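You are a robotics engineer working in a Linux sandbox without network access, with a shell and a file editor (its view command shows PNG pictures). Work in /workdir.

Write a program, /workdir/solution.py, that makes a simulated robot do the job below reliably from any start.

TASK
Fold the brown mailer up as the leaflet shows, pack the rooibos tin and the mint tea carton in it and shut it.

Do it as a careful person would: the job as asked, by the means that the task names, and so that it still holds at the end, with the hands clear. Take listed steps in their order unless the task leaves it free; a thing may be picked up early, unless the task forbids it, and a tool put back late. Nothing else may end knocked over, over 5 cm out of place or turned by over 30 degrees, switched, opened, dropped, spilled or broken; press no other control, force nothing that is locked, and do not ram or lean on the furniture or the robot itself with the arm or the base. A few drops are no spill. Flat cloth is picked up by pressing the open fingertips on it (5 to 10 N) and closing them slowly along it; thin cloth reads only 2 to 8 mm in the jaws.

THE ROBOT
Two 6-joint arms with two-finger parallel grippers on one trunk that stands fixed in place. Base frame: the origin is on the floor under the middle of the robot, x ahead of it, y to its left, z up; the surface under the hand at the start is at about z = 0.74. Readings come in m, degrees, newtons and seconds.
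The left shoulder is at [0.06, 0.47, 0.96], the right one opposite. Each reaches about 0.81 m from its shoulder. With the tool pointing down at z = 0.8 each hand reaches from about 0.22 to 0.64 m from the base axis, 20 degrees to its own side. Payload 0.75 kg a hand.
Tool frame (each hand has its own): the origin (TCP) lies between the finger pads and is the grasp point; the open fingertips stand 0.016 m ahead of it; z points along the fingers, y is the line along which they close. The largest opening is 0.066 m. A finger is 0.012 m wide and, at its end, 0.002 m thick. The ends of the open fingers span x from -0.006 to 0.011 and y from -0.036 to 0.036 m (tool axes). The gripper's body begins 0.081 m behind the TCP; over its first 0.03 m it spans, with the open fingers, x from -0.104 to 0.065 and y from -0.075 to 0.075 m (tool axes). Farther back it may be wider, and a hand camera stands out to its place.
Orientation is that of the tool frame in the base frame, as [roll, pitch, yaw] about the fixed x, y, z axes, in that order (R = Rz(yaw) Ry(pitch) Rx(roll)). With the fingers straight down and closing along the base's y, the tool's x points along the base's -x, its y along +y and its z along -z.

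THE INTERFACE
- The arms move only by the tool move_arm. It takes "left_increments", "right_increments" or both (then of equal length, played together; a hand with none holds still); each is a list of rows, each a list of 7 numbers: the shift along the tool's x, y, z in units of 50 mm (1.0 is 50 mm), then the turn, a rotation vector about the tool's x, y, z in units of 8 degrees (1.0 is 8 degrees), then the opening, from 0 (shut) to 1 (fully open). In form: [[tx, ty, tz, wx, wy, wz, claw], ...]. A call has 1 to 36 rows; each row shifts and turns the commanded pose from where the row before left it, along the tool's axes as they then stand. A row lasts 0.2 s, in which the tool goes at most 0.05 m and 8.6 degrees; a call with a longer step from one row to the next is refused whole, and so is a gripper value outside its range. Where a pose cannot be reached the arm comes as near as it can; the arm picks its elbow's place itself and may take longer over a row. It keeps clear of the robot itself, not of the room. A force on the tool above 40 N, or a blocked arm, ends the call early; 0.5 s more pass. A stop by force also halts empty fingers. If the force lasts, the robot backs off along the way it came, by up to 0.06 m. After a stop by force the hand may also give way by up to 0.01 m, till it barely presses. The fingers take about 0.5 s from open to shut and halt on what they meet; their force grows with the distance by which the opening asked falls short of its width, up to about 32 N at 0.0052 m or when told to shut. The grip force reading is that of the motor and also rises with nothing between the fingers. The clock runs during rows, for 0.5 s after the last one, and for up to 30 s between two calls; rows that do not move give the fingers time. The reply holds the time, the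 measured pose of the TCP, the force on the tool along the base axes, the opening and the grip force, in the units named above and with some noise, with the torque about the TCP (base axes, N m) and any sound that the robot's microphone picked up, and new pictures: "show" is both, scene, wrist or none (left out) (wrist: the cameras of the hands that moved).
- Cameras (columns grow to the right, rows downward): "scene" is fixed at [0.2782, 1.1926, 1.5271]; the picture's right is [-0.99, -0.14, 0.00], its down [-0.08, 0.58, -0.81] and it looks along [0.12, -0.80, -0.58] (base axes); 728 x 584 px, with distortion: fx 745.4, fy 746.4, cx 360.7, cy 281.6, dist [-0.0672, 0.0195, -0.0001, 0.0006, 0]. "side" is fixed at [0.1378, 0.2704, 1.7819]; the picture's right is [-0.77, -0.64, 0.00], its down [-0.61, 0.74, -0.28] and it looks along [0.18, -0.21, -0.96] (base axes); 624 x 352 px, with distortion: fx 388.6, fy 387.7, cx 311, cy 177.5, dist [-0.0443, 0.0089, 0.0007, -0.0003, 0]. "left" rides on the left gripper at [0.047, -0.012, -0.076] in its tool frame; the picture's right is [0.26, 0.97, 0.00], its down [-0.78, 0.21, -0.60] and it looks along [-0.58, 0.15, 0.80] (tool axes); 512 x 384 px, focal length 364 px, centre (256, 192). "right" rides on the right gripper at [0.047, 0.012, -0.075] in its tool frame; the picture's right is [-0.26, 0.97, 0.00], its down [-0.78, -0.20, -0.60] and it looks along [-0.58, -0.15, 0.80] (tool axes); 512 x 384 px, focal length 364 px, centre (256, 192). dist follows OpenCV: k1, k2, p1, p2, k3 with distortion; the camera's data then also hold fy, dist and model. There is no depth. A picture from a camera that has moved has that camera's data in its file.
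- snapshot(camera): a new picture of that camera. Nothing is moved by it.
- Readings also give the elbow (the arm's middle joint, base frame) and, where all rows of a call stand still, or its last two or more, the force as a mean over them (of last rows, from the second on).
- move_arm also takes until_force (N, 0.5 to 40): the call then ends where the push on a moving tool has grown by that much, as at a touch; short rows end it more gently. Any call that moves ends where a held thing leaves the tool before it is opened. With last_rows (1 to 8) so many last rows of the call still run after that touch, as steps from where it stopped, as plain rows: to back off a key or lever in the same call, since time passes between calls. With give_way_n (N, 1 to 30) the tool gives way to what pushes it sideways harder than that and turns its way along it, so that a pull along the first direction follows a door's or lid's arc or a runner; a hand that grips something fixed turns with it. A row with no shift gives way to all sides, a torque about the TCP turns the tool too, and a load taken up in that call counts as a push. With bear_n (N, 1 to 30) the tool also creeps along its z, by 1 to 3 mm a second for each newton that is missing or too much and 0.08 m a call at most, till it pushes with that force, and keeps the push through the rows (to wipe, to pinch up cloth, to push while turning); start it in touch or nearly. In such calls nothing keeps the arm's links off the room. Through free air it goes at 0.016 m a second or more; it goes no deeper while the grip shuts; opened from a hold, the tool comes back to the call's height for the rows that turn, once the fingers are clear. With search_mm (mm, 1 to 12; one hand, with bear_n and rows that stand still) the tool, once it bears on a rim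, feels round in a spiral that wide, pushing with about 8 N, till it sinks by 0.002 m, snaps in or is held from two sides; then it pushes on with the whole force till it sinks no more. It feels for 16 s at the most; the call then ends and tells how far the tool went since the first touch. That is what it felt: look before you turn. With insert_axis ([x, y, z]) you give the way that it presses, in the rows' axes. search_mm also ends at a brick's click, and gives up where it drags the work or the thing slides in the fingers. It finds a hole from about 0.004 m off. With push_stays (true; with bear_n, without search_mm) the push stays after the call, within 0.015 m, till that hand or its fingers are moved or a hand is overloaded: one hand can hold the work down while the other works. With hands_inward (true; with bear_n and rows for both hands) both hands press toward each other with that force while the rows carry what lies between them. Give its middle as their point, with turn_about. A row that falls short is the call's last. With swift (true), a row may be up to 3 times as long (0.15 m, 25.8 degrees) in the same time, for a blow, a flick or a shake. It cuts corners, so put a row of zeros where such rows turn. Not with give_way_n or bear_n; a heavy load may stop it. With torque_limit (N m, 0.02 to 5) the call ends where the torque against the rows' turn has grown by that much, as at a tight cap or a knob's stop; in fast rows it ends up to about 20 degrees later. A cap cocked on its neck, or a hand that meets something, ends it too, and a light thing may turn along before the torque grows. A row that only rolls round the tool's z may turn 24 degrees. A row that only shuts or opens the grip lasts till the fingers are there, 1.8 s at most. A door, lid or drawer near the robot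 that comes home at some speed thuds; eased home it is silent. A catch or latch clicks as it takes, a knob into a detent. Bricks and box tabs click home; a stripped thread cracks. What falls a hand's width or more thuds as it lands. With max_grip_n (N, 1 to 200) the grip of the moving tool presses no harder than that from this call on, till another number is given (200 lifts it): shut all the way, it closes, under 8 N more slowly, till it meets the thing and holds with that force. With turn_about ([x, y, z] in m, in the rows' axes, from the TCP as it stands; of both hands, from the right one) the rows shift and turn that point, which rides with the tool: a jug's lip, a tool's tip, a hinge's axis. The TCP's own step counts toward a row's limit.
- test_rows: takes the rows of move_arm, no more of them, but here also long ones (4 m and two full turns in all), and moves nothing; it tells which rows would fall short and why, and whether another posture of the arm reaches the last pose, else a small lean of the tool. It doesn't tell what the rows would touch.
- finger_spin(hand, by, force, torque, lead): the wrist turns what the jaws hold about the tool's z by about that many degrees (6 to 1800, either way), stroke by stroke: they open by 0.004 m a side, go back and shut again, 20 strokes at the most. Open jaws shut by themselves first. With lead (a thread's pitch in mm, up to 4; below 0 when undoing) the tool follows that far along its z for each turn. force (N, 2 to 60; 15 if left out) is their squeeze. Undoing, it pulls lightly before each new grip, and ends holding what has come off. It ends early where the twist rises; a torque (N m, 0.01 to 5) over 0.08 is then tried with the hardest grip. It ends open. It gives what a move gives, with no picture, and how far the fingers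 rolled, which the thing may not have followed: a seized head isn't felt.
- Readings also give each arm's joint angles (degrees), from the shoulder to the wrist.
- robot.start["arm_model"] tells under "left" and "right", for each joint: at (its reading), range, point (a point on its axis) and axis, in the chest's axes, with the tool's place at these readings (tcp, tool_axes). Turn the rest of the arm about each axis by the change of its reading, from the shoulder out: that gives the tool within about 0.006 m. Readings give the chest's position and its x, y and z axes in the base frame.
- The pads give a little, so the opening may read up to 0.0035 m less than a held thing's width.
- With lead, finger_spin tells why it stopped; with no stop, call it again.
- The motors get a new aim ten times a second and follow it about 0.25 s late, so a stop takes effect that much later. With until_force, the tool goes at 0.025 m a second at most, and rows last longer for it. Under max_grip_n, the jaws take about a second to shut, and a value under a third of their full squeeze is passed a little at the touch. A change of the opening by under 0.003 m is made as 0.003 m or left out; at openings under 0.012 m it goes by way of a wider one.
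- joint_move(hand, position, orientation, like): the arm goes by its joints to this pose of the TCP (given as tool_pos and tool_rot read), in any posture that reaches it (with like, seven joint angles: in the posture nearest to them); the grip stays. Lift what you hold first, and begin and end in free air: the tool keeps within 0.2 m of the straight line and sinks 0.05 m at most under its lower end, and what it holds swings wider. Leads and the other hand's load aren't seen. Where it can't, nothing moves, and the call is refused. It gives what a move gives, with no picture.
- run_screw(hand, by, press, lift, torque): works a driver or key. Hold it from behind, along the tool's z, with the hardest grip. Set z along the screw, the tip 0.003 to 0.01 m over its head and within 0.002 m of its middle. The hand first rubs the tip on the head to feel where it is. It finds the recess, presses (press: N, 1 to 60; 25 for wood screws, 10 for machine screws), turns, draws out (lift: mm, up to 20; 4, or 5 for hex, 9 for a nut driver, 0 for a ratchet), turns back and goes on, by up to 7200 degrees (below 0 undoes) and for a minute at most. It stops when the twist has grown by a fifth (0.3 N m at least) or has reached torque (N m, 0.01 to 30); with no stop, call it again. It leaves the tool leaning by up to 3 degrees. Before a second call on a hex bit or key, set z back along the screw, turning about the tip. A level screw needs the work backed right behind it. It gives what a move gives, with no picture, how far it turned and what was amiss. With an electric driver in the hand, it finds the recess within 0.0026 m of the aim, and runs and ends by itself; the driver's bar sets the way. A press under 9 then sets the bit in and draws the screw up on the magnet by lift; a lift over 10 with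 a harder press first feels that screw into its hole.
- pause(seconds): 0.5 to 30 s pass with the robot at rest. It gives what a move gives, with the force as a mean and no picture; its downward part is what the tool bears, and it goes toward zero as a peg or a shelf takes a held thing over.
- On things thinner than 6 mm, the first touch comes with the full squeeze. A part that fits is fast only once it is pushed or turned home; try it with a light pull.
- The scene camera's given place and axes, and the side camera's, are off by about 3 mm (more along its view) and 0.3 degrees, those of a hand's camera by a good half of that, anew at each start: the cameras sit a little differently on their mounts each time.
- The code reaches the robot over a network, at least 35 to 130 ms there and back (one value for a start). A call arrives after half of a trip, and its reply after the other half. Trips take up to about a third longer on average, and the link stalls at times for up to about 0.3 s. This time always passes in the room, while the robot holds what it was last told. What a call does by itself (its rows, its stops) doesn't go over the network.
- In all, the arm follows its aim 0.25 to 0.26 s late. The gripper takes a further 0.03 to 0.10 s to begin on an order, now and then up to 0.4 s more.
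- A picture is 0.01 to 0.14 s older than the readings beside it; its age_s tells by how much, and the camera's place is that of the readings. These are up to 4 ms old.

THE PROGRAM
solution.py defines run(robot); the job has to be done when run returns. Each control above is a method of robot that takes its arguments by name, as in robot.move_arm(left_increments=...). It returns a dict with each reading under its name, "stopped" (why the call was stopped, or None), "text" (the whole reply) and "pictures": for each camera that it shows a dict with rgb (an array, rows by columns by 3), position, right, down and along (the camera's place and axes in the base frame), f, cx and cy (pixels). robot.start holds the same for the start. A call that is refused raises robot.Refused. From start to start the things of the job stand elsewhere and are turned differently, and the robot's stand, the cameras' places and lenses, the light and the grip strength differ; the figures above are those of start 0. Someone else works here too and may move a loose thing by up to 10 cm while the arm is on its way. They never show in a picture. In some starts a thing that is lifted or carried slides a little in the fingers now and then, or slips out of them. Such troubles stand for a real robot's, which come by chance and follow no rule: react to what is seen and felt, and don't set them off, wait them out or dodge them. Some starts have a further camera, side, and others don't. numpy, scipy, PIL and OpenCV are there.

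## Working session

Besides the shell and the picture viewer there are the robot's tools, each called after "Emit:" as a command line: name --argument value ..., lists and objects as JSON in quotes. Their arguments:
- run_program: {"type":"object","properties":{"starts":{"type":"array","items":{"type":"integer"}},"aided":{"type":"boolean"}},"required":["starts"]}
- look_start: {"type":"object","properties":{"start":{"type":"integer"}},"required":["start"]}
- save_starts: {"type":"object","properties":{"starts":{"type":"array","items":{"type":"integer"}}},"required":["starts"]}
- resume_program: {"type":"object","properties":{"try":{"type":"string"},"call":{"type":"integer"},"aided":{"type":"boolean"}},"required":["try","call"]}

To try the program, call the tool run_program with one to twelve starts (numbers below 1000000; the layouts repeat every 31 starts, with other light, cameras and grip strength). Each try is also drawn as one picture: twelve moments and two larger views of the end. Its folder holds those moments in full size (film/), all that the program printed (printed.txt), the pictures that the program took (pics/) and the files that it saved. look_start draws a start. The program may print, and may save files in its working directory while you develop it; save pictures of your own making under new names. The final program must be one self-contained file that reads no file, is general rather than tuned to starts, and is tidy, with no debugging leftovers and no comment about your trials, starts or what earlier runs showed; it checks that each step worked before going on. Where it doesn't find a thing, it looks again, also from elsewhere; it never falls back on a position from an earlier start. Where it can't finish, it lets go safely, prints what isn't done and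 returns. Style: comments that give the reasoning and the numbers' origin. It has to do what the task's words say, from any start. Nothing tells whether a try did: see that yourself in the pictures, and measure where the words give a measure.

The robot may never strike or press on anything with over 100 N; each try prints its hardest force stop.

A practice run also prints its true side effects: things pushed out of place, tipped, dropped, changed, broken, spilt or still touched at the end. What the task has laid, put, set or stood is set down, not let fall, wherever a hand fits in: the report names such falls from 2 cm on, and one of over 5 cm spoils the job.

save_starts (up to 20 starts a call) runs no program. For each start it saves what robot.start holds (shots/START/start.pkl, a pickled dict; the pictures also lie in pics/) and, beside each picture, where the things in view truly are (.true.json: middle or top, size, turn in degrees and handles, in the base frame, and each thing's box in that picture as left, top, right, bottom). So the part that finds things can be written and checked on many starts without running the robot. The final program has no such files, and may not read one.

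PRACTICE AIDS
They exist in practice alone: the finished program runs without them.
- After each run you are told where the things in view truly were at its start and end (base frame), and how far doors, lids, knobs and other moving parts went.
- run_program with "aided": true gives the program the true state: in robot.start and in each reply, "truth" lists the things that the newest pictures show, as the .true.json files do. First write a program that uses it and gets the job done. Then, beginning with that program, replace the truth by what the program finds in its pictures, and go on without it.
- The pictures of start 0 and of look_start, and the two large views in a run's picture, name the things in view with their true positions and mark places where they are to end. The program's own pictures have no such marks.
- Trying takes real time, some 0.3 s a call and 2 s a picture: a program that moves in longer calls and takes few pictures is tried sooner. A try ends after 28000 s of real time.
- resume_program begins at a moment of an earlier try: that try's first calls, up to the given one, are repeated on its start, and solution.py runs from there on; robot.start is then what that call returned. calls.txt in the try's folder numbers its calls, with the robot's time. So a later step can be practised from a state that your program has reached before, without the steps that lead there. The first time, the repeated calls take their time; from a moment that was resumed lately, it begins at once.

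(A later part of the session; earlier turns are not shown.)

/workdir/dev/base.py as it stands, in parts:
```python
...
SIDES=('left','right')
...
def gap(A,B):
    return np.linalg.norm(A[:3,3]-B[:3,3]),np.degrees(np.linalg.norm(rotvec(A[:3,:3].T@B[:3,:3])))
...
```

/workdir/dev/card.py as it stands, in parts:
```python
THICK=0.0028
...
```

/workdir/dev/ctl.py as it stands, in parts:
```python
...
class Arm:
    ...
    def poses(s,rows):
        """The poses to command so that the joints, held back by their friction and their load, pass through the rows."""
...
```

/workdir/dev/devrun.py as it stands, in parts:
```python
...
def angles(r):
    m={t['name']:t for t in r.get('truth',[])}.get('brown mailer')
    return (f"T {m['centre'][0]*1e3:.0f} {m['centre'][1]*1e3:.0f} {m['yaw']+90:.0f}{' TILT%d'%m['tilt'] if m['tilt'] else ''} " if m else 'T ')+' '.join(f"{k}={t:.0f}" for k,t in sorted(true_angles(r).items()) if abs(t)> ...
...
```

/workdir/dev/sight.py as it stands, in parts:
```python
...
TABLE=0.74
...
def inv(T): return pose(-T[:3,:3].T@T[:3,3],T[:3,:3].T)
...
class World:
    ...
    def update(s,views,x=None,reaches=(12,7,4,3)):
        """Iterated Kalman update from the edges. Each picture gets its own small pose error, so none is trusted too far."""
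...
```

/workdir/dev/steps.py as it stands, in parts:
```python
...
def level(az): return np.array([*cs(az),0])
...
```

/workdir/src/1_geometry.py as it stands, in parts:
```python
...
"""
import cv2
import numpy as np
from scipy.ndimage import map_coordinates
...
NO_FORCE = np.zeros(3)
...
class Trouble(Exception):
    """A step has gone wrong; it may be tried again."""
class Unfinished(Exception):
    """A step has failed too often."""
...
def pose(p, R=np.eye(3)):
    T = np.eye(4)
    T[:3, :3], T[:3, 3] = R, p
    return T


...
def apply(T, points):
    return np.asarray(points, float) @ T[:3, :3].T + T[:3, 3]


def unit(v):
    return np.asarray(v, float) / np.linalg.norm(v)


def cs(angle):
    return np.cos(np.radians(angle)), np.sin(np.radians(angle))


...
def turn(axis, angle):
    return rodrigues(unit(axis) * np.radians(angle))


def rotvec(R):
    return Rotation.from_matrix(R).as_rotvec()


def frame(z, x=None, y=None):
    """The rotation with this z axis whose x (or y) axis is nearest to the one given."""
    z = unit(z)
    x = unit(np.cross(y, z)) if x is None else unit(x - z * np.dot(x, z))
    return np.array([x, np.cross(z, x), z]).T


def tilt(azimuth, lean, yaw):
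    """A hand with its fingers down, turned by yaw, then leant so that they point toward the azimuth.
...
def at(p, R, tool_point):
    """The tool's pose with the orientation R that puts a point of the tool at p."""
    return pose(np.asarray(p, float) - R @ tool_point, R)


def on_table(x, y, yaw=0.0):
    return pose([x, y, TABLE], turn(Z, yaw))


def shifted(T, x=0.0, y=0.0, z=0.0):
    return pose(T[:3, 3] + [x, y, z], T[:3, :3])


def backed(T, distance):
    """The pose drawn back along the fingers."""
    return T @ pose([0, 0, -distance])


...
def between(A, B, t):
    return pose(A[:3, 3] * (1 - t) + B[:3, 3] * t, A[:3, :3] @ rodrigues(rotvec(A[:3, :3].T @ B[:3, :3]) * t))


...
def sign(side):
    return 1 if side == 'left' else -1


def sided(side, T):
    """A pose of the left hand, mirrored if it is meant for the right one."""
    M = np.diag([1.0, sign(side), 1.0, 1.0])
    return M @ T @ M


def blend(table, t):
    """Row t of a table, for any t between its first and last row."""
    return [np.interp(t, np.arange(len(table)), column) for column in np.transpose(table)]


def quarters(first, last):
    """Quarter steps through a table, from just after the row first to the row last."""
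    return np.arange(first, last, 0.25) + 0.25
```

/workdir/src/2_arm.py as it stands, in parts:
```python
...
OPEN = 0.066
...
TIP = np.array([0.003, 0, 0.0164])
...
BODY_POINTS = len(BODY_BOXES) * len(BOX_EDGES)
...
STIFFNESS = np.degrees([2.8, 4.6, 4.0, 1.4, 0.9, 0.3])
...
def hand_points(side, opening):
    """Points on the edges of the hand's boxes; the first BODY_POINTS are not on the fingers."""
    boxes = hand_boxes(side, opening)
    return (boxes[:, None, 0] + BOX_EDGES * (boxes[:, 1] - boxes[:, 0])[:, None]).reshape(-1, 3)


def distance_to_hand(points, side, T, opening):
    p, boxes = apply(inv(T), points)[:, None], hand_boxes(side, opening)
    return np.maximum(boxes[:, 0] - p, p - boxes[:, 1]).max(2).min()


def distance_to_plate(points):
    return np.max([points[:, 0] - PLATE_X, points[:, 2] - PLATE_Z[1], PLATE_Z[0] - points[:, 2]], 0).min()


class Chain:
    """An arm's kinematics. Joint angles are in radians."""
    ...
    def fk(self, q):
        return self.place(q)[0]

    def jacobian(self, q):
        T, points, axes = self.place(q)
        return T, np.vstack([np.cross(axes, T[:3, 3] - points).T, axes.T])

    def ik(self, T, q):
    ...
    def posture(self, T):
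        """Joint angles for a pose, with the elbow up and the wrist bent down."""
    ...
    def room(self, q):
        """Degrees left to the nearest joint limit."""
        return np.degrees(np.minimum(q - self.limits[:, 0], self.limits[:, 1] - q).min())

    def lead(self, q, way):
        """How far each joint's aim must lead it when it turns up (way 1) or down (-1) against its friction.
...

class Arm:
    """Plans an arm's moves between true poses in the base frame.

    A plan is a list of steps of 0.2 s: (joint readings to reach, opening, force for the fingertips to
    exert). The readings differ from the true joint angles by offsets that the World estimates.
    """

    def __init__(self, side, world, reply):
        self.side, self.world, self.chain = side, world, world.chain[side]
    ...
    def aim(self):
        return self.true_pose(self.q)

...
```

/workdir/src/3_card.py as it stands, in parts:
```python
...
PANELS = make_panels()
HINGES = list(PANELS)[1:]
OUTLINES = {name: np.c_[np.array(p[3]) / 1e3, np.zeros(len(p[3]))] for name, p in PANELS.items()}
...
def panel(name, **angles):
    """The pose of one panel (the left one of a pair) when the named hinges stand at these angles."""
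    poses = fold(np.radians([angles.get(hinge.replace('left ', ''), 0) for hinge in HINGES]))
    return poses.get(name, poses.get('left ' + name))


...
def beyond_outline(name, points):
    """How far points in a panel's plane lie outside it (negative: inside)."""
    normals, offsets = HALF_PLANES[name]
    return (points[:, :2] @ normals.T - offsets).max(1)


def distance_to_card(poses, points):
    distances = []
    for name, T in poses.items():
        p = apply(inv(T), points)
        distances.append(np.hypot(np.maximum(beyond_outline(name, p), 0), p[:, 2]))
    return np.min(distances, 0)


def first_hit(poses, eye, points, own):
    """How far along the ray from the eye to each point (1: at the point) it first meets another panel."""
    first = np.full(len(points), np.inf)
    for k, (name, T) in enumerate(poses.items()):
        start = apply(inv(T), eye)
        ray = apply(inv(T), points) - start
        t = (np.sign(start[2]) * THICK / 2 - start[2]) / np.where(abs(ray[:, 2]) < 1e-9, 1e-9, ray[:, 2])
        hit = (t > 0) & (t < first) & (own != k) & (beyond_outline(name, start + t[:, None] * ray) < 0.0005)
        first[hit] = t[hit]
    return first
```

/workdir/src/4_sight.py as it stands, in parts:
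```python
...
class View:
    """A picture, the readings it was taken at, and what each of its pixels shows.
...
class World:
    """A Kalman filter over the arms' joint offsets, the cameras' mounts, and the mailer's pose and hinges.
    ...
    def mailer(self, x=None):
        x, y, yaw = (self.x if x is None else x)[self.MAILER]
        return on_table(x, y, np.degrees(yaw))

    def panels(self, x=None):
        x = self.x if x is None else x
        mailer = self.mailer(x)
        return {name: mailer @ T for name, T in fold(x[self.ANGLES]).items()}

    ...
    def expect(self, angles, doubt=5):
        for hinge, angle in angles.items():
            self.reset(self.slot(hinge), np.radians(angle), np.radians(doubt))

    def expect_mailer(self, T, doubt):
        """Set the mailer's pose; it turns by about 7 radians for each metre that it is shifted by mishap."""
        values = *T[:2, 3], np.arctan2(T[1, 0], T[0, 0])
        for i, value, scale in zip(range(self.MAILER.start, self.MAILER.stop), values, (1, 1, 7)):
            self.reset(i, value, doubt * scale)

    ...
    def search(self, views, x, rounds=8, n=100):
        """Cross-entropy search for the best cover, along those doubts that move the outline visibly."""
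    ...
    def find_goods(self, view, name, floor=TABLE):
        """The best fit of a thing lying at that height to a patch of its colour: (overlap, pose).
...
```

```bash
cd /workdir; python3 - <<'E'
s=open('src/2_arm.py').read()
i=s.index("class Arm:")
open('src/2_arm.py','w').write(s[:i].rstrip()+'\n')
s=open('src/3_card.py').read()
i=s.index("def distance_to_card"); j=s.index("def first_hit")
s=s[:i]+'''def spread_over(name):
    """Points 6 mm apart all over a panel."""
    low, high = OUTLINES[name].min(0), OUTLINES[name].max(0)
    grid = np.stack(np.meshgrid(*(np.linspace(a, b, int((b - a) / 0.006) + 1) for a, b in zip(low, high))), -1)
    return grid.reshape(-1, 3)[beyond_outline(name, grid.reshape(-1, 3)) < 1e-4]


CARD_POINTS = {name: spread_over(name) for name in PANELS}


'''+s[j:]
open('src/3_card.py','w').write(s)
E
cat > src/5_motion.py <<'E'


# ---------------------------------------------------------------------------------------------------
# Motion
# ---------------------------------------------------------------------------------------------------

# From here a hand is clear of the mailer in any state, and its camera takes in the whole of it.
WATCH = pose([0, 0.25, 0.12], tilt(-90, 25, -90))


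class Hand:
    """One arm. Its poses and forces are given in the mailer's frame, and as if it were the left arm."""

    def __init__(self, bot, side):
        self.bot, self.side, self.world, self.chain = bot, side, bot.world, bot.world.chain[side]
        self.read(bot.robot.start)
        self.restart()
        self.opening = self.width

    def read(self, reply):
        R = Rotation.from_euler('xyz', reply[self.side + '_tool_rot'], degrees=True).as_matrix()
        self.measured = pose(reply[self.side + '_tool_pos'], R)
        rough = np.radians(reply[self.side + '_joint angles'])[Chain.JOINTS]
        self.reading = self.chain.ik(self.measured, rough)  # the pose is read more finely than the joints
        self.width = reply[self.side + '_gripper_width']
        self.moment = np.array(reply[self.side + '_moment'])

    def restart(self):
        """Take the measured pose for the commanded one, as the robot does when it stops a move."""
        self.commanded, self.q, self.force, self.way = self.measured, self.reading, NO_FORCE, np.zeros(6)

    @property
    def other(self):
        return self.bot.hands[1 - SIDES.index(self.side)]

    @property
    def offsets(self):
        return self.world.x[World.OFFSETS[self.side]]

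    def true_pose(self, q):
        return self.chain.fk(q + self.offsets)

    def to_base(self, T):
        return self.world.mailer() @ sided(self.side, T)

    def from_base(self, T):
        return sided(self.side, inv(self.world.mailer()) @ T)

    @property
    def now(self):
        return self.from_base(self.true_pose(self.reading))

    def hinge(self, name):
        """The hinge of that name; of a pair, the one on this hand's side."""
        return name if name in HINGES else f'{self.side} {name}'

    def angle(self, name):
        return self.world.angle(self.hinge(name))

    def plan(self):
        return Plan(self)

    def commands(self, steps):
        """For each step of a plan, the poses to command (within a row's limits) and the opening.

        The joints are springs with friction, so the command leads the wanted pose by the friction's lag
        and by the deflection that gives the wanted force. That sets forces far better than they are read.
        """
        out, A = [], self.commanded
        settled = (self.q if self.force.any() else self.reading).copy()
        least = np.radians(0.08)
        for q, opening, F in steps:
            T, J = self.chain.jacobian(q)
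            bend, more = (J.T @ np.r_[f, np.cross(T[:3, :3] @ TIP, f)] / STIFFNESS for f in (F, F - self.force))
            moves = abs(q - settled) > least
            self.way = np.where(moves, np.sign(q - settled), np.where(abs(more) > least, np.sign(more), self.way))
            settled[moves] = q[moves]
            B = self.chain.fk(q + self.chain.lead(q, self.way) + bend)
            distance, angle = gap(A, B)
            n = int(np.ceil(max(distance / 0.049, angle / 7.9, 1e-9)))
            out.append([(between(A, B, (k + 1) / n), opening) for k in range(n)])
            A, self.q, self.opening, self.force = B, q, opening, F
        return out

    def row(self, T, opening):
        """The row of move_arm that takes the commanded pose to T."""
        D, self.commanded = inv(self.commanded) @ T, T
        claw = float(np.clip(opening / OPEN, 0, 1))
        return [*(D[:3, 3] / 0.05).tolist(), *(np.degrees(rotvec(D[:3, :3])) / 8).tolist(), claw]


class Plan:
    """A hand's next moves, built up by chained calls.

    Each step lasts 0.2 s and holds the joint readings to reach, the opening, and the force that the
    fingertips are to exert. An opening or a push stays until another one is given.
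    """

    def __init__(self, hand):
        self.hand, self.steps = hand, []
        self.q, self.opening, self.force = hand.q, hand.opening, hand.force

    @property
    def end(self):
        return self.hand.from_base(self.hand.true_pose(self.q))

    def add(self, q, opening, force):
        self.q, self.opening, self.force = q, self.opening if opening is None else opening, force
        self.steps.append((self.q, self.opening, self.force))

    def reaching(self, T, true_q):
        q = true_q - self.hand.offsets
        if gap(self.hand.true_pose(q), T)[0] > 2e-4 or self.hand.chain.room(q) < 2:
            raise Trouble(f'the {self.hand.side} hand cannot reach {T[:3, 3].round(3)}')
        return q

    def line(self, *targets, opening=None, push=None, step=0.025, spin=6):
        """Straight lines through the targets, by at most step, spin and 5 N at a time."""
        hand = self.hand
        for target in targets:
            A, B, F = hand.true_pose(self.q), hand.to_base(target), self.force
            G = F if push is None else hand.world.mailer()[:3, :3] @ (push * [1, sign(hand.side), 1])
            distance, angle = gap(A, B)
            n = max(1, int(np.ceil(max(distance / step, angle / spin, np.linalg.norm(G - F) / 5) - 1e-6)))
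            for t in np.arange(1, n + 1) / n:
                T = between(A, B, t)
                self.add(self.reaching(T, hand.chain.ik(T, self.q + hand.offsets)), opening, F + (G - F) * t)
        return self

    def swing(self, target, opening=None):
        """Even turns of the joints to the target, slower at the end so that the arm does not overrun."""
        chain, start, T = self.hand.chain, self.q, self.hand.to_base(target)
        change = self.reaching(T, chain.posture(T)) - start
        path = [chain.fk(start + change * t) for t in np.linspace(0, 1, 9)]
        n = int(np.ceil(8 * max(max(d / 0.04, a / 7) for d, a in map(gap, path, path[1:]))))
        done = np.cumsum([0.5] + [1] * max(n - 1, 0) + [0.5, 0.2])
        for t in done / done[-1]:
            self.add(start + change * t, opening, NO_FORCE)
        return self

    def stay(self, n, opening=None):
        for _ in range(n):
            self.add(self.q, opening, self.force)
        return self

    def by(self, x=0.0, y=0.0, z=0.0, **options):
        return self.line(shifted(self.end, x, y, z), **options)

    def back(self, distance, **options):
        return self.line(backed(self.end, distance), **options)

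    def relax(self):
        return self.line(self.end, push=NO_FORCE)

    def press(self, T, force):
        return self.line(shifted(T, z=0.006), T, step=0.01).line(T, push=-force * Z)

    def run(self, **options):
        return self.hand.bot.run(self, **options)


class Bot:
    """The robot: it plays plans, takes pictures and keeps the World up to date."""

    def __init__(self, robot):
        self.robot, self.world = robot, World(robot.start)
        self.hands = self.left, self.right = [Hand(self, side) for side in SIDES]
        self.fixed_cameras = [name for name in robot.start['pictures'] if name not in SIDES]
        self.tints, self.locked, self.views = {}, set(), []

    def call(self, control, **arguments):
        try:
            reply = getattr(self.robot, control)(**arguments)
        except self.robot.Refused as refusal:
            raise Unfinished(f'the robot refused a call: {refusal}')
        for hand in self.hands:
            hand.read(reply)
        return reply

    def clearance(self, plans):
        """The least room between the two hands, and between each and the table or the robot's plate."""
        steps = {hand: [(hand.q, hand.opening, None)] for hand in self.hands}
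        steps.update({plan.hand: plan.steps for plan in plans})
        least = np.inf
        for i in range(max(map(len, steps.values()))):
            places = [(hand.side, hand.true_pose(q), opening) for hand, own in steps.items()
                      for q, opening, _ in [own[min(i, len(own) - 1)]]]
            for (side, T, opening), other in zip(places, places[::-1]):
                points = apply(T, hand_points(side, opening))
                least = min(least, distance_to_plate(points), points[:BODY_POINTS, 2].min() - TABLE,
                            distance_to_hand(points, *other))
        return least

    def run(self, *plans, carrying=False, **options):
        """Play the plans together. Returns the number of clicks heard."""
        if self.clearance(plans) < -0.002:
            raise Trouble('a hand would run into the robot or the table')
        n, aims, clicks = max(len(plan.steps) for plan in plans), [], 0
        commands = [plan.hand.commands(plan.steps + plan.steps[-1:] * (n - len(plan.steps))) for plan in plans]
        for step in zip(*commands):
            aims += [[poses[min(k, len(poses) - 1)] for poses in step] for k in range(max(map(len, step)))]
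        while aims:
            rows = {plan.hand.side + '_increments': [plan.hand.row(*aim[i]) for aim in aims[:36]]
                    for i, plan in enumerate(plans)}
            reply, aims = self.call('move_arm', **rows, **options), aims[36:]
            clicks += reply.get('heard', '').count('click')
            if reply['stopped']:
                slipped = 'left the tool' in reply['stopped']
                for hand in [plan.hand for plan in plans] if slipped else self.hands:
                    hand.restart()
                raise Trouble(reply['stopped'])
        return clicks

    def view(self, name, picture):
        hand = dict(zip(SIDES, self.hands)).get(name)
        return View(name, picture, self.tints, *((hand.reading, hand.width) if hand else ()))

    def snap(self, cameras):
        self.views = [self.view(name, self.call('snapshot', camera=name)['pictures'][name]) for name in cameras]
        return self.views

    def look(self, expected={}, cameras=('left', 'right', 'scene')):
        """Find the mailer again. The hinges named should stand at the angles given, but may be anywhere.

        Any other hinge that is bent may have given by a few degrees. The mailer mostly creeps by some
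        millimetres; if it is not found there, it is sought as far off as someone may have moved it.
        """
        world, views = self.world, self.snap(cameras)
        world.expect({h: world.angle(h) for h in HINGES if h not in self.locked and abs(world.angle(h)) > 2}, 3)
        world.expect(expected, 8)
        for doubt, rounds in ((0.005, 6), (0.04, 14)):
            world.expect_mailer(world.mailer(), doubt)
            if world.look(views, list(expected), rounds):
                return
        raise Trouble('the mailer is not seen as expected')

    def watch(self, expected={}):
        self.run(*(hand.plan().swing(WATCH, OPEN).stay(2) for hand in self.hands))
        self.look(expected)

    def withdraw(self):
        """Ease off, let go, and take each hand out by the way that brushes least card."""
        self.run(*(hand.plan().relax().stay(4, min(hand.width + 0.02, OPEN)) for hand in self.hands), max_grip_n=200)
        card = np.vstack([apply(T, CARD_POINTS[name]) for name, T in self.world.panels().items()])
        for hand in self.hands:
            ways = []
            for back, out, up in ((0, 0, 0), (0.08, 0, 0), (0, 0, 0.09), (0, 0.08, 0.02), (0.04, 0.03, 0.08),
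                                  (0, 0.03, 0), (0.12, 0, 0.02), (0, 0.06, 0.08)):
                try:
                    plan = hand.plan().back(back, step=0.01).by(y=out, z=up, step=0.01).swing(WATCH)
                except Trouble:
                    continue
                brushed = sum(max(0.004 - distance_to_hand(card, hand.side, hand.true_pose(q), opening), 0)
                              for q, opening, _ in plan.steps)
                if self.clearance([plan]) > -0.002:
                    ways.append((brushed, plan))
            if ways:
                min(ways, key=lambda way: way[0])[1].run()
E
grep -n "carrying" src/5_motion.py
```

```text
194:    def run(self, *plans, carrying=False, **options):
```

```bash
cd /workdir; grep -l "left the tool" runs/*/out.txt; grep -h ODD runs/*/out.txt | sed 's/.*ODD//' | sed 's/[0-9.-]\+/N/g' | cut -c1-260 | sort | uniq -c | sort -rn | head -20; grep -n "Refused\|snapshot" dev/*.py | head -3 | cut -c1-160
```

```text
runs/054_start18/out.txt
      5  {'heard': 'click, click'}
      3  {'the right wrist leant on something, up to N N': ''}
      3  {'stops so far': 'N, the hardest at N N', 'stopped in row N (right hand)': 'the force on the tool passed its limit at N N (the readings are from after the stop); the commanded pose is now the measured one'}
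      2  {'stops so far': 'N, the hardest at N N', 'stopped in row N (left hand)': 'the force on the tool passed its limit at N N (the readings are from after the stop); the commanded pose is now the measured one'}
      1  {'stopped in row N (right hand)': 'the held thing left the tool; the commanded pose is now the measured one'}
      1  {'left hand out of reach, approached as far as the arm can': "row N (row N: the arm would meet the robot's body; short by N m and N degrees)"}
```

```bash
cd /workdir; python3 - <<'E'
s=open('src/5_motion.py').read()
i=s.index('        """Play the plans together.'); j=s.index("    def view(self, name")
s=s[:i]+'''        """Play the plans together. Returns the number of clicks heard."""
        if self.clearance(plans) < -0.002:
            raise Trouble('a hand would run into the robot or the table')
        hands, n, aims, clicks = [plan.hand for plan in plans], max(len(plan.steps) for plan in plans), [], 0
        commands = [plan.hand.commands(plan.steps + plan.steps[-1:] * (n - len(plan.steps))) for plan in plans]
        for step in zip(*commands):
            aims += [[poses[min(k, len(poses) - 1)] for poses in step] for k in range(max(map(len, step)))]
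        while aims:
            reply = self.call('move_arm', **options, **{
                hand.side + '_increments': [hand.row(*aim[i]) for aim in aims[:36]] for i, hand in enumerate(hands)})
            clicks += reply.get('heard', '').count('click')
            stop = reply['stopped']
            if not stop:
                aims = aims[36:]
            elif 'left the tool' in stop and not carrying:
                # Card that slides between closing jaws counts as lost; the move is taken up where it ended.
                aims = aims[int(re.search(r'row (\\d+)', stop).group(1)) - 1:]
                aims[:1] = [[(between(hand.measured, T, t), opening) for hand, (T, opening) in zip(hands, aims[0])]
                            for t in (0.33, 0.67, 1)]
                for hand in hands:
                    hand.commanded = hand.measured
            else:
                for hand in hands if 'left the tool' in stop else self.hands:
                    hand.restart()
                raise Trouble(stop)
        return clicks

'''+s[j:]
open('src/5_motion.py','w').write(s)
s=open('src/1_geometry.py').read()
s=s.replace('"""\nimport cv2','"""\nimport re\n\nimport cv2')
open('src/1_geometry.py','w').write(s)
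E
cat > src/6_fold.py <<'E'


# ---------------------------------------------------------------------------------------------------
# Folding the tray
#
# A crease springs back to about 0.6 of the angle that it was held at, so a wall has to be bent to nearly
# 150 degrees to stand upright. A crease is also stiff beside the mailer's weight (2.2 N m a radian for
# each metre of its length), so one hand holds the floor down while the other one folds.
# ---------------------------------------------------------------------------------------------------

# Where the mailer's middle lies ahead of the robot: flat, it just fits between the table's edge and the
# leaflet; the front wall needs room for a hand between it and the robot; the rest is done midway.
FLAT_X, FRONT_X, TRAY_X = 0.31, 0.45, 0.37
WALL_STIFFNESS = 0.42  # N m a radian


def on_floor(x, y, R):
    return at([x, y, THICK], R, TIP)


HOLD = on_floor(-0.012, 0.02, tilt(0, 0, 180))


def placed(bot, x):
    distance, angle = gap(bot.world.mailer(), on_table(x, 0))
    return distance < 0.012 and angle < 4


def slide(bot, x):
    """Press on both side flaps and slide the mailer until it lies square, x ahead of the robot."""
    for _ in range(4):
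        if placed(bot, x):
            return
        # On the flat blank the hands go on the outer walls, which are in reach however it is turned;
        # once a wall is up they go farther out, clear of its ears.
        T = on_floor(0, 0.2, tilt(-90, 8, -90)) if bot.world.angle('back') > 10 else on_floor(0, 0.13, tilt(-90, 15, -90))
        before = bot.world.mailer()
        bot.run(*(hand.plan().swing(shifted(T, y=0.02, z=0.07), OPEN).stay(2) for hand in bot.hands))
        bot.look()
        if gap(before, bot.world.mailer())[0] > 0.02:
            continue
        way = inv(bot.world.mailer()) @ on_table(x, 0)
        ends = [sided(hand.side, way) @ T for hand in bot.hands]
        n = int(max(gap(T, end)[0] for end in ends) / 0.012) + 1
        plans = [hand.plan().press(T, 9) for hand in bot.hands]
        bot.run(*plans)
        plans = [hand.plan() for hand in bot.hands]
        for plan, end in zip(plans, ends):
            # Card drags on the table with 0.4 of the force that presses it.
            push = 9 * (0.4 * unit(end[:3, 3] - T[:3, 3]) - Z)
            plan.line(*(between(np.eye(4), end @ inv(T), (k + 1) / n) @ T for k in range(n)), push=push)
            plan.relax().by(z=0.03)
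        bot.run(*plans)
        bot.world.expect_mailer(on_table(x, 0), 0.005)
        bot.watch()
    raise Trouble('the mailer does not slide into place')


def come(hand, T, opening):
    """From the side to just over a place on the mailer's floor, passing over the walls."""
    return hand.plan().swing(shifted(T, y=0.1, z=0.1), opening).line(shifted(T, z=0.085), shifted(T, z=0.03))


def leave(hand):
    return hand.plan().relax().by(z=0.075).by(y=0.1, z=0.025).swing(WATCH, OPEN)


def hold(hand, T, force):
    """Press with both open fingertips. If only one bears, the torque shows it, and the hand is rolled level."""
    hand.plan().press(T, force).run()
    for _ in range(2):
        torque = hand.measured[:3, 0] @ hand.moment
        if abs(torque) < 0.4:
            break
        plan = hand.plan()
        plan.line(plan.end @ pose(TIP, turn(X, sign(hand.side) * torque / 0.8)) @ pose(-TIP)).stay(1).run()


def pry_pose(x, y, z, finger):
    """The outer finger's inner face at a point. The hand leans so that its other finger clears the card."""
    return at([x, y, z], tilt(-90, 8, 90 - 90 * finger), pad(finger))


def pry(hand, x, y, finger, radius, top):
    """Lift the cut edge at (x, y) of a flap that lies flat, so that it stays up by some 15 mm.

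    No finger fits under flat card. But a finger that is pushed against the edge with 7 N grips it by
    friction and takes it up along its arc. The hand first slides in on the table to feel for the edge.
    """
    plan = hand.plan().line(pry_pose(x, y + 0.006, 0.006, finger), opening=OPEN, push=NO_FORCE, step=0.006)
    plan.line(pry_pose(x, y + 0.006, 0, finger), push=-4 * Z, step=0.006).stay(1)
    plan.line(pry_pose(x, y - 0.004, 0, finger), push=-4 * Z - 7 * Y, step=0.003).stay(2).run()
    T = pry_pose(x, apply(hand.now, pad(finger))[1] - 0.001, 0, finger)
    plan = hand.plan().line(T, push=-Z - 7 * Y)
    for angle in (1, 4, *range(9, top + 1, 6)):
        c, s = cs(angle)
        plan.line(shifted(T, y=radius * (c - 1), z=radius * s), push=-7 * (c * Y + s * Z) + 1.5 * (c * Z - s * Y))
    plan.stay(10).by(y=0.012, push=NO_FORCE).by(y=0.023).run()


def lid_grip(angle, opening, y=0.079, slant=25, pitch=0, height=0.084, off=0.0):
    """From the side, the lower finger behind the lid's corner just above the back wall.

    slant turns the hand in the lid's plane, and pitch turns it out of that plane, away from the table.
    """
    M = panel('lid', back=angle)
    up, out, normal = M[:3, :3].T
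    (cg, sg), (cp, sp) = cs(slant), cs(pitch)
    R = frame(-cp * (cg * out + sg * up) - sp * normal, y=cp * normal - sp * out)
    return at(apply(M, [WALL + height, y, -THICK / 2 - off]), R, pad(-1, opening))


def check_grip(hand, least, most, what):
    if not least < hand.width < most:
        raise Trouble(f'the {hand.side} hand has not got hold of {what} (opening {hand.width * 1e3:.1f} mm)')


def grasp_lid(hand):
    """Take the standing lid by its faces. The lower finger keeps its place while the jaws close."""
    angle = hand.angle('back')
    T = lid_grip(angle, 0.04, off=0.012)
    plan = hand.plan().swing(backed(T, 0.08), 0.04).line(T, step=0.015)
    for opening in (0.03, 0.02, 0.012):
        plan.line(lid_grip(angle, opening, off=opening / 2 - 0.006), opening=opening)
    plan.line(lid_grip(angle, THICK), opening=0).stay(2).run()
    check_grip(hand, 0.0008, 0.006, 'the lid')


# The finger's way under the lid as the back wall rises: angle, opening, y, slant, pitch, height.
UNDER_LID = np.array([(0, 0.066, 0.102, 0, 35, 0.086), (15, 0.066, 0.087, 15, 33, 0.084),
                      (30, 0.05, 0.08, 22, 24, 0.084), (45, 0.03, 0.079, 25, 14, 0.084),
                      (60, 0.016, 0.079, 25, 6, 0.084), (80, 0.014, 0.079, 25, 0, 0.084)])


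def lift_wing(hand):
    """Pry up a wing of the flat lid: it opens a way under the lid's corner."""
    T = on_floor(0.17, 0.03, tilt(-90, 12, 90))
    hand.bot.run(hand.plan().swing(pry_pose(0.186, WING_EDGE + 0.005, 0.03, 1), OPEN),
                 hand.other.plan().swing(shifted(T, z=0.05), 0))
    hand.other.plan().press(T, 20).run()
    pry(hand, 0.186, WING_EDGE, 1, WING_EDGE - WING, 52)
    hand.bot.run(hand.plan().by(-0.04, 0.04, 0.05), hand.other.plan().relax().by(-0.02, 0.02, 0.06))


def lift_back(hand):
    """Go under the lid's corner, raise the back wall with it, and shut the jaws on it."""
    way = lambda angle: [np.interp(angle, UNDER_LID[:, 0], column) for column in UNDER_LID.T]
    first = max(hand.angle('back') - 8, 0)
    if first:
        T = lid_grip(*way(first))
        plan = hand.plan().swing(shifted(T, y=0.07, z=0.04), OPEN).line(shifted(T, y=0.06, z=0.01)).line(T, step=0.008)
    else:
        T = lid_grip(0, OPEN, 0.165, 0, 35, 0.095, -0.008)
        plan = hand.plan().swing(shifted(T, -0.02, 0.03, 0.08), OPEN).line(T, step=0.015)
        plan.line(lid_grip(0, OPEN, 0.125, 0, 35, 0.09, -0.005), lid_grip(0, OPEN, 0.102, 0, 35, 0.086, -0.005), step=0.008)
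    for angle in np.arange(first + 3, 82, 3):
        push = panel('back', back=angle)[:3, 2] * np.interp(angle, [0, 20, 40, 80], [0, 1.8, 1.8, 3.5])
        plan.line(lid_grip(*way(angle)), opening=way(angle)[1], push=push, step=0.008)
    plan.line(lid_grip(84, 0.014), push=back_force(84) * X).line(lid_grip(84, THICK), opening=0).stay(2).run()
    check_grip(hand, 0.0008, 0.006, 'the lid')


def back_force(angle):
    """The force on the lid that bends the back wall. Past upright, a push down the wall is added that
    makes the whole force vertical, so that the mailer needs no other hold and does not slide."""
    c, s = cs(angle)
    across = WALL_STIFFNESS * np.radians(0.45 * angle) / 0.084
    return across * np.array([-s, 0, c]) - min(12, across * s / max(-c, 1e-3)) * np.array([c, 0, s])


def back_wall(hand):
    bot, holder = hand.bot, hand.other
    slide(bot, FLAT_X)
    if hand.angle('back') < 12 and hand.angle('wing') < 18:
        lift_wing(hand)
        bot.watch({hand.hinge('wing'): 28})
        if hand.angle('wing') < 18:
            raise Trouble('the wing has not come up')
    T = on_floor(-0.01, 0, tilt(0, 0, 180))
    come(holder, T, OPEN).press(T, 20).run()
    if hand.angle('back') < 60:
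        lift_back(hand)
    else:
        grasp_lid(hand)
    grip = lambda a: lid_grip(a, THICK, slant=np.interp(a, [110, 146], [25, 28]),
                              pitch=np.interp(a, [110, 130, 146], [0, -8, -18]))
    hand.plan().line(grip(86), push=back_force(86)).run()
    holder.plan().relax().by(z=0.03).by(-0.01, 0.22, 0.05).swing(WATCH).run()
    plan = hand.plan()
    for angle in (*range(90, 131, 5), 134, 138, 142, 145, 147):
        plan.line(grip(angle), push=back_force(angle))
    plan.stay(90)  # the crease yields for some 15 s
    for angle in range(140, 89, -10):
        plan.line(grip(angle), push=back_force(angle) * max(0.3, (angle - 88) / 58))
    plan.relax().stay(2, 0.04).back(0.08).run()


def shelf(angle):
    """The lower open finger under the front wall, 48 mm from its crease."""
    R = turn(X, -np.interp(angle, [40, 100], [0, 20])) @ tilt(0, np.interp(angle, [20, 100], [54, 50]), 90)
    return at(apply(panel('front', front=angle), [-WALL - 0.048, 0.07, -THICK / 2]), R, pad(-np.sign(R[0, 1])))


def before_front(hand, angle):
    T = shifted(shelf(angle), x=-0.026)
    return hand.plan().swing(shifted(T, 0.01, 0.03, 0.06), OPEN).line(T)


def push_front(hand, angles, wait):
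    """Push the front wall over through the angles, wait, let it spring back and take the hand away."""
    def force(angle):
        c, s = cs(angle)
        across = WALL_STIFFNESS * np.radians(max(0.45 * angle, 15)) / 0.048
        return across * (np.array([s, 0, c]) + np.interp(angle, [70, 125], [0, 0.35]) * np.array([c, 0, -s]))

    plan, rest = hand.plan(), 0.6 * angles[-1]
    for angle in angles:
        plan.line(shelf(angle), push=force(angle))
    plan.stay(wait)
    for share in (0.8, 0.6, 0.4, 0.2, 0, -0.2):
        angle = rest + share * (angles[-1] - rest)
        plan.line(shelf(angle), push=force(angle) * max(share, 0))
    plan.by(x=-0.015, z=0.02).by(y=0.04, z=0.06).run()
    leave(hand.other).run()


def lift_front(hand):
    """The front wall is too stiff to pry. So the other hand tips the whole mailer back by its lid, which
    lifts the front edge by 25 mm, and sets that edge down on a finger."""
    bot, holder = hand.bot, hand.other
    slide(bot, FRONT_X)
    before_front(hand, 6).run()
    grasp_lid(holder)
    holder.plan().line(*(lid_grip(a, THICK) for a in np.linspace(hand.angle('back'), 63, 6)[1:])).stay(1).run()
    hand.plan().line(shelf(6), step=0.008).run()
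    holder.plan().line(*(lid_grip(a, THICK) for a in (66, 69, 72, 76, 80))).stay(2, 0.04).back(0.09).swing(WATCH, OPEN).run()
    T = on_floor(-0.008, 0.042, tilt(0, 4, 180))
    come(holder, T, OPEN).press(T, 20).run()
    push_front(hand, range(14, 79, 8), 5)


def front_wall(hand):
    bot, holder = hand.bot, hand.other
    slide(bot, FRONT_X)
    # The hold is as far back as it can be, since the wall comes over to within 10 mm of the middle.
    T, first = on_floor(0.0355, 0.042, tilt(0, 18.5, 180)), max(hand.angle('front') - 16, 8)
    come(holder, T, OPEN).press(T, 20).run()
    before_front(hand, first).line(shelf(first), step=0.008).run()
    push_front(hand, [*np.arange(first, 125, 8), 130, 136, 142, 147], 90)


def pinch(plan, place, inside):
    """Squeeze a flap flat against its wall for 3 s, which leaves it at about 98 degrees, and let go.

    place(inside, opening) is the pose with the pushing finger so far inside the wall (both in mm).
    """
    for t in np.linspace(1, 0, 8)[1:]:
        plan.line(place(inside * t, 50 * t), opening=0.05 * t)
    plan.stay(15).run()
    return plan.hand.plan().line(place(36, 60), opening=0.06, step=0.002)


# The way of the finger that sweeps an ear in, and the hand's slope: out from the ear's crease, inside the
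# wall, height (mm), degrees. It starts low and far out; else the wall tips and the ear jams on the side flap.
EAR_SWEEP = np.array([(72, -28, 20, 40), (41, -26, 15, 40), (43, -3, 15, 40), (41, 13, 16, 40),
                      (32, 27, 19, 37), (18, 37, 28, 30), (2, 40, 36, 24), (-14, 38, 37, 23)])


def fold_ear(hand, wall):
    """One finger sweeps the ear round while the other passes behind the wall; then they pinch both."""
    def place(out, inside, z, slope, opening=50):
        lean = z / np.tan(np.radians(np.interp(out, [18, 41], [89, hand.angle(wall)])))
        x = WALL + (lean - inside + opening / 2) / 1e3
        return at([x if wall == 'back' else -x, EAR + out / 1e3, z / 1e3],
                  tilt(-90, 90 - (slope if wall == 'back' else 40), -90), TIP)

    way, (out, inside, z, slope) = [place(*p) for p in EAR_SWEEP], EAR_SWEEP[-1]
    plan = hand.plan().swing(shifted(way[0], y=0.02, z=0.03), 0.05).line(*way[:2], step=0.015).line(*way[2:], step=0.006)
    plan = pinch(plan, lambda inside, opening: place(out, inside, z, slope, opening), inside)
    plan.line(place(10, 36, z, slope, 60), place(70, 36, z + 10, slope + 8, 60), step=0.015).run()


def ears(hand):
    slide(hand.bot, TRAY_X)
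    come(hand.other, HOLD, OPEN).run()
    hold(hand.other, HOLD, 24)
    for wall in ('front', 'back'):
        if hand.angle(wall + ' ear') < 80:
            fold_ear(hand, wall)
    hand.bot.run(hand.plan().swing(WATCH, OPEN), leave(hand.other))


# Shut fingertips under the side flap's free edge: angle of the outer wall, and of the inner wall to it.
UNDER_SIDE = np.array([(0, 20, -100), (15, 33, -100), (30, 43, -105)])
# Then they push it up and over: the same two angles, distance from the free edge (mm), the hand's lean.
RAISE_SIDE = np.array([(30, 43, 20, 52), (48, 47, 28, 60), (68, 47, 37, 70), (88, 47, 45, 78), (91, 70, 48, 80)])
# The fingers' sides press the ridge down on the ears' edges, which bends the upper of its two creases; left
# to itself, the lower one would take all the bend. Place (mm) and force (N), each inward and down.
RIDGE = [(83, 71.5, 3, 6), (82, 71, 6, 10), (80, 70, 8, 14), (79, 68, 6, 18)]
# The open jaws come over the side, and one finger rolls the inner wall in: its y and z (mm), the hand's
# lean and pitch, the opening (mm).
CAGE = np.array([(134, 98, 28, 14, 66), (90, 92, 26, 16, 66), (70, 78, 24, 21, 66), (64, 64, 20, 27, 66),
                 (58, 61, 17, 31, 46), (57, 46, 15, 35, 46), (69, 35, 10, 38, 32)])


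def under_side(outer, bend, yaw):
    c, s = cs(max(outer + bend, 65))
    edge = apply(panel('inner', outer=outer, top=bend / 3, inner=bend * 2 / 3), [-0.005, INNER_EDGE, 0])
    R = turn(X, -45) @ tilt(0, 0, yaw)
    return at(edge + 0.0052 * np.array([0, s, -c]) - 0.017 * np.array([0, c, s]), R, TIP)


def raise_side(outer, bend, distance, lean):
    R, (c, s) = tilt(-90, lean, -90), cs(max(outer + bend, 110 - lean))
    edge = apply(panel('inner', outer=outer, top=bend / 4, inner=bend * 3 / 4), [-0.01, INNER_EDGE, 0])
    normal = np.array([0, s, -c])
    off = THICK / 2 + TIP_HALF_WIDTH * abs(normal @ R[:, 0])
    return at(edge - distance / 1e3 * np.array([0, c, s]) + off * normal, R, TIP)


def cage(y, z, lean, pitch, opening):
    R = turn(X, -lean) @ tilt(0, pitch, 180 + np.interp(z, [78, 98], [0, 22]))
    return at([0.03, y / 1e3, z / 1e3], R, pad(1, opening / 1e3))


def side_lift(hand):
    """The height of the side flap's free edge."""
    return apply(hand.world.panels()[hand.hinge('inner')], [0, sign(hand.side) * INNER_EDGE, 0])[2] - TABLE


def stand_side(hand):
    """Pry the side flap up, stand the outer wall against the ears and crease the ridge over them."""
    for _ in range(3):
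        if side_lift(hand) > 0.012:
            break
        hand.plan().swing(pry_pose(-0.012, INNER_EDGE + 0.005, 0.03, -1), OPEN).run()
        pry(hand, -0.012, INNER_EDGE, -1, INNER_EDGE - TOP, 57)
        hand.bot.look({hand.hinge('inner'): 14, hand.hinge('top'): 5}, SIDES)
    if side_lift(hand) < 0.012:
        raise Trouble('the side flap has not come up')
    T = under_side(*UNDER_SIDE[0])
    plan = hand.plan().swing(shifted(T, y=0.04, z=0.05), 0)
    plan.line(shifted(T, y=0.025, z=0.004), shifted(T, y=0.008), T, step=0.008)
    plan.line(*(under_side(*blend(UNDER_SIDE, t)) for t in quarters(0, 2)), step=0.008)
    for t in quarters(0, 4):
        plan.line(raise_side(*blend(RAISE_SIDE, t)), opening=0.062 if t > 1 else 0, step=0.008)
    for y, z, inward, down in RIDGE:
        plan.line(at([-0.01, y / 1e3, z / 1e3], tilt(-90, 80, -90), TIP + TIP_HALF_WIDTH * X),
                  push=-inward * Y - down * Z).stay(6)
    plan.stay(15).relax().by(y=0.01, z=0.02, step=0.012).by(y=0.04, z=0.015, step=0.012).by(y=0.045, step=0.012).run()


def roll_side(hand):
    """Roll the inner wall down inside the ears and click its two tabs into the floor's slots."""
    T = cage(*CAGE[0])
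    plan = hand.plan().swing(shifted(T, y=0.03, z=0.01), OPEN).line(T, step=0.01)
    for t in quarters(0, len(CAGE) - 1):
        key = blend(CAGE, t)
        plan.line(cage(*key), opening=key[4] / 1e3, step=0.008)
    clicks = plan.line(cage(76, 33, 6, 38, 30)).stay(6, 0).run()
    # The tabs may stand on the floor and keep the three layers (9 mm) from closing; a pull frees them.
    shut = lambda lean: cage(90, 33, lean, 38, 9)
    for pull in (0, 8, 14):
        clicks += hand.plan().line(shut(3), push=pull * Z).stay(3).run()
        if hand.width < 0.0105:
            break
    check_grip(hand, 0.005, 0.0125, 'the folded side')
    clicks += hand.plan().line(shut(3), push=-10 * Z).run()
    hand.other.plan().relax().by(y=0.005, z=0.02).by(y=0.025, z=0.06).by(y=0.09, z=0.03).run()
    # Rolling the pinch inward shears the layers, and that drives the inner wall down.
    for lean in range(-3, -22, -3):
        clicks += hand.plan().line(shut(lean)).stay(2).run()
        if clicks >= 2:
            break
    clicks += hand.plan().line(shut(lean - 9), spin=3).stay(2).run()
    hand.plan().relax().stay(4, 0.035).back(0.06).by(y=0.06, z=0.035).run()
    return clicks


def side_wall(hand):
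    bot = hand.bot
    T = on_floor(-0.005, 0.042, tilt(-90, 14, 180))
    come(hand.other, T, 0).press(T, 22).run()
    if hand.angle('outer') < 30:
        stand_side(hand)
    if roll_side(hand) >= 2:
        square = [hand.hinge(name) for name in ('outer', 'top', 'inner', 'front ear', 'back ear')]
        bot.world.expect(dict.fromkeys(square, 90), 0.5)
        bot.locked.update(square)
E
cat > src/7_pack.py <<'E'


# ---------------------------------------------------------------------------------------------------
# Packing
# ---------------------------------------------------------------------------------------------------

# The jaws across a thing's width, their ends 5 mm over its underside. The lean keeps the camera off the lid.
GRASP = at([0, 0, 0.005], tilt(0, 12, 180), TIP)
# Each thing lies on its own side of the tray, with room for a finger between them.
PACKED = pose([0.002, 0.032, THICK])
HALF_TURN = pose([0, 0, 0], turn(Z, 180))


def own_goods(hand):
    return hand.bot.goods_of[hand.side]


def sight(hand, floor=TABLE):
    """The thing's best fit in the latest pictures, or None. A hand camera counts for more."""
    fits = [(overlap + 0.2 * (view.name in SIDES), T) for view in hand.bot.views
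            for overlap, T in [hand.world.find_goods(view, own_goods(hand), floor)] if overlap > 0.45]
    return max(fits, key=lambda fit: fit[0])[1] if fits else None
E
echo
```

```text
(no output)
```

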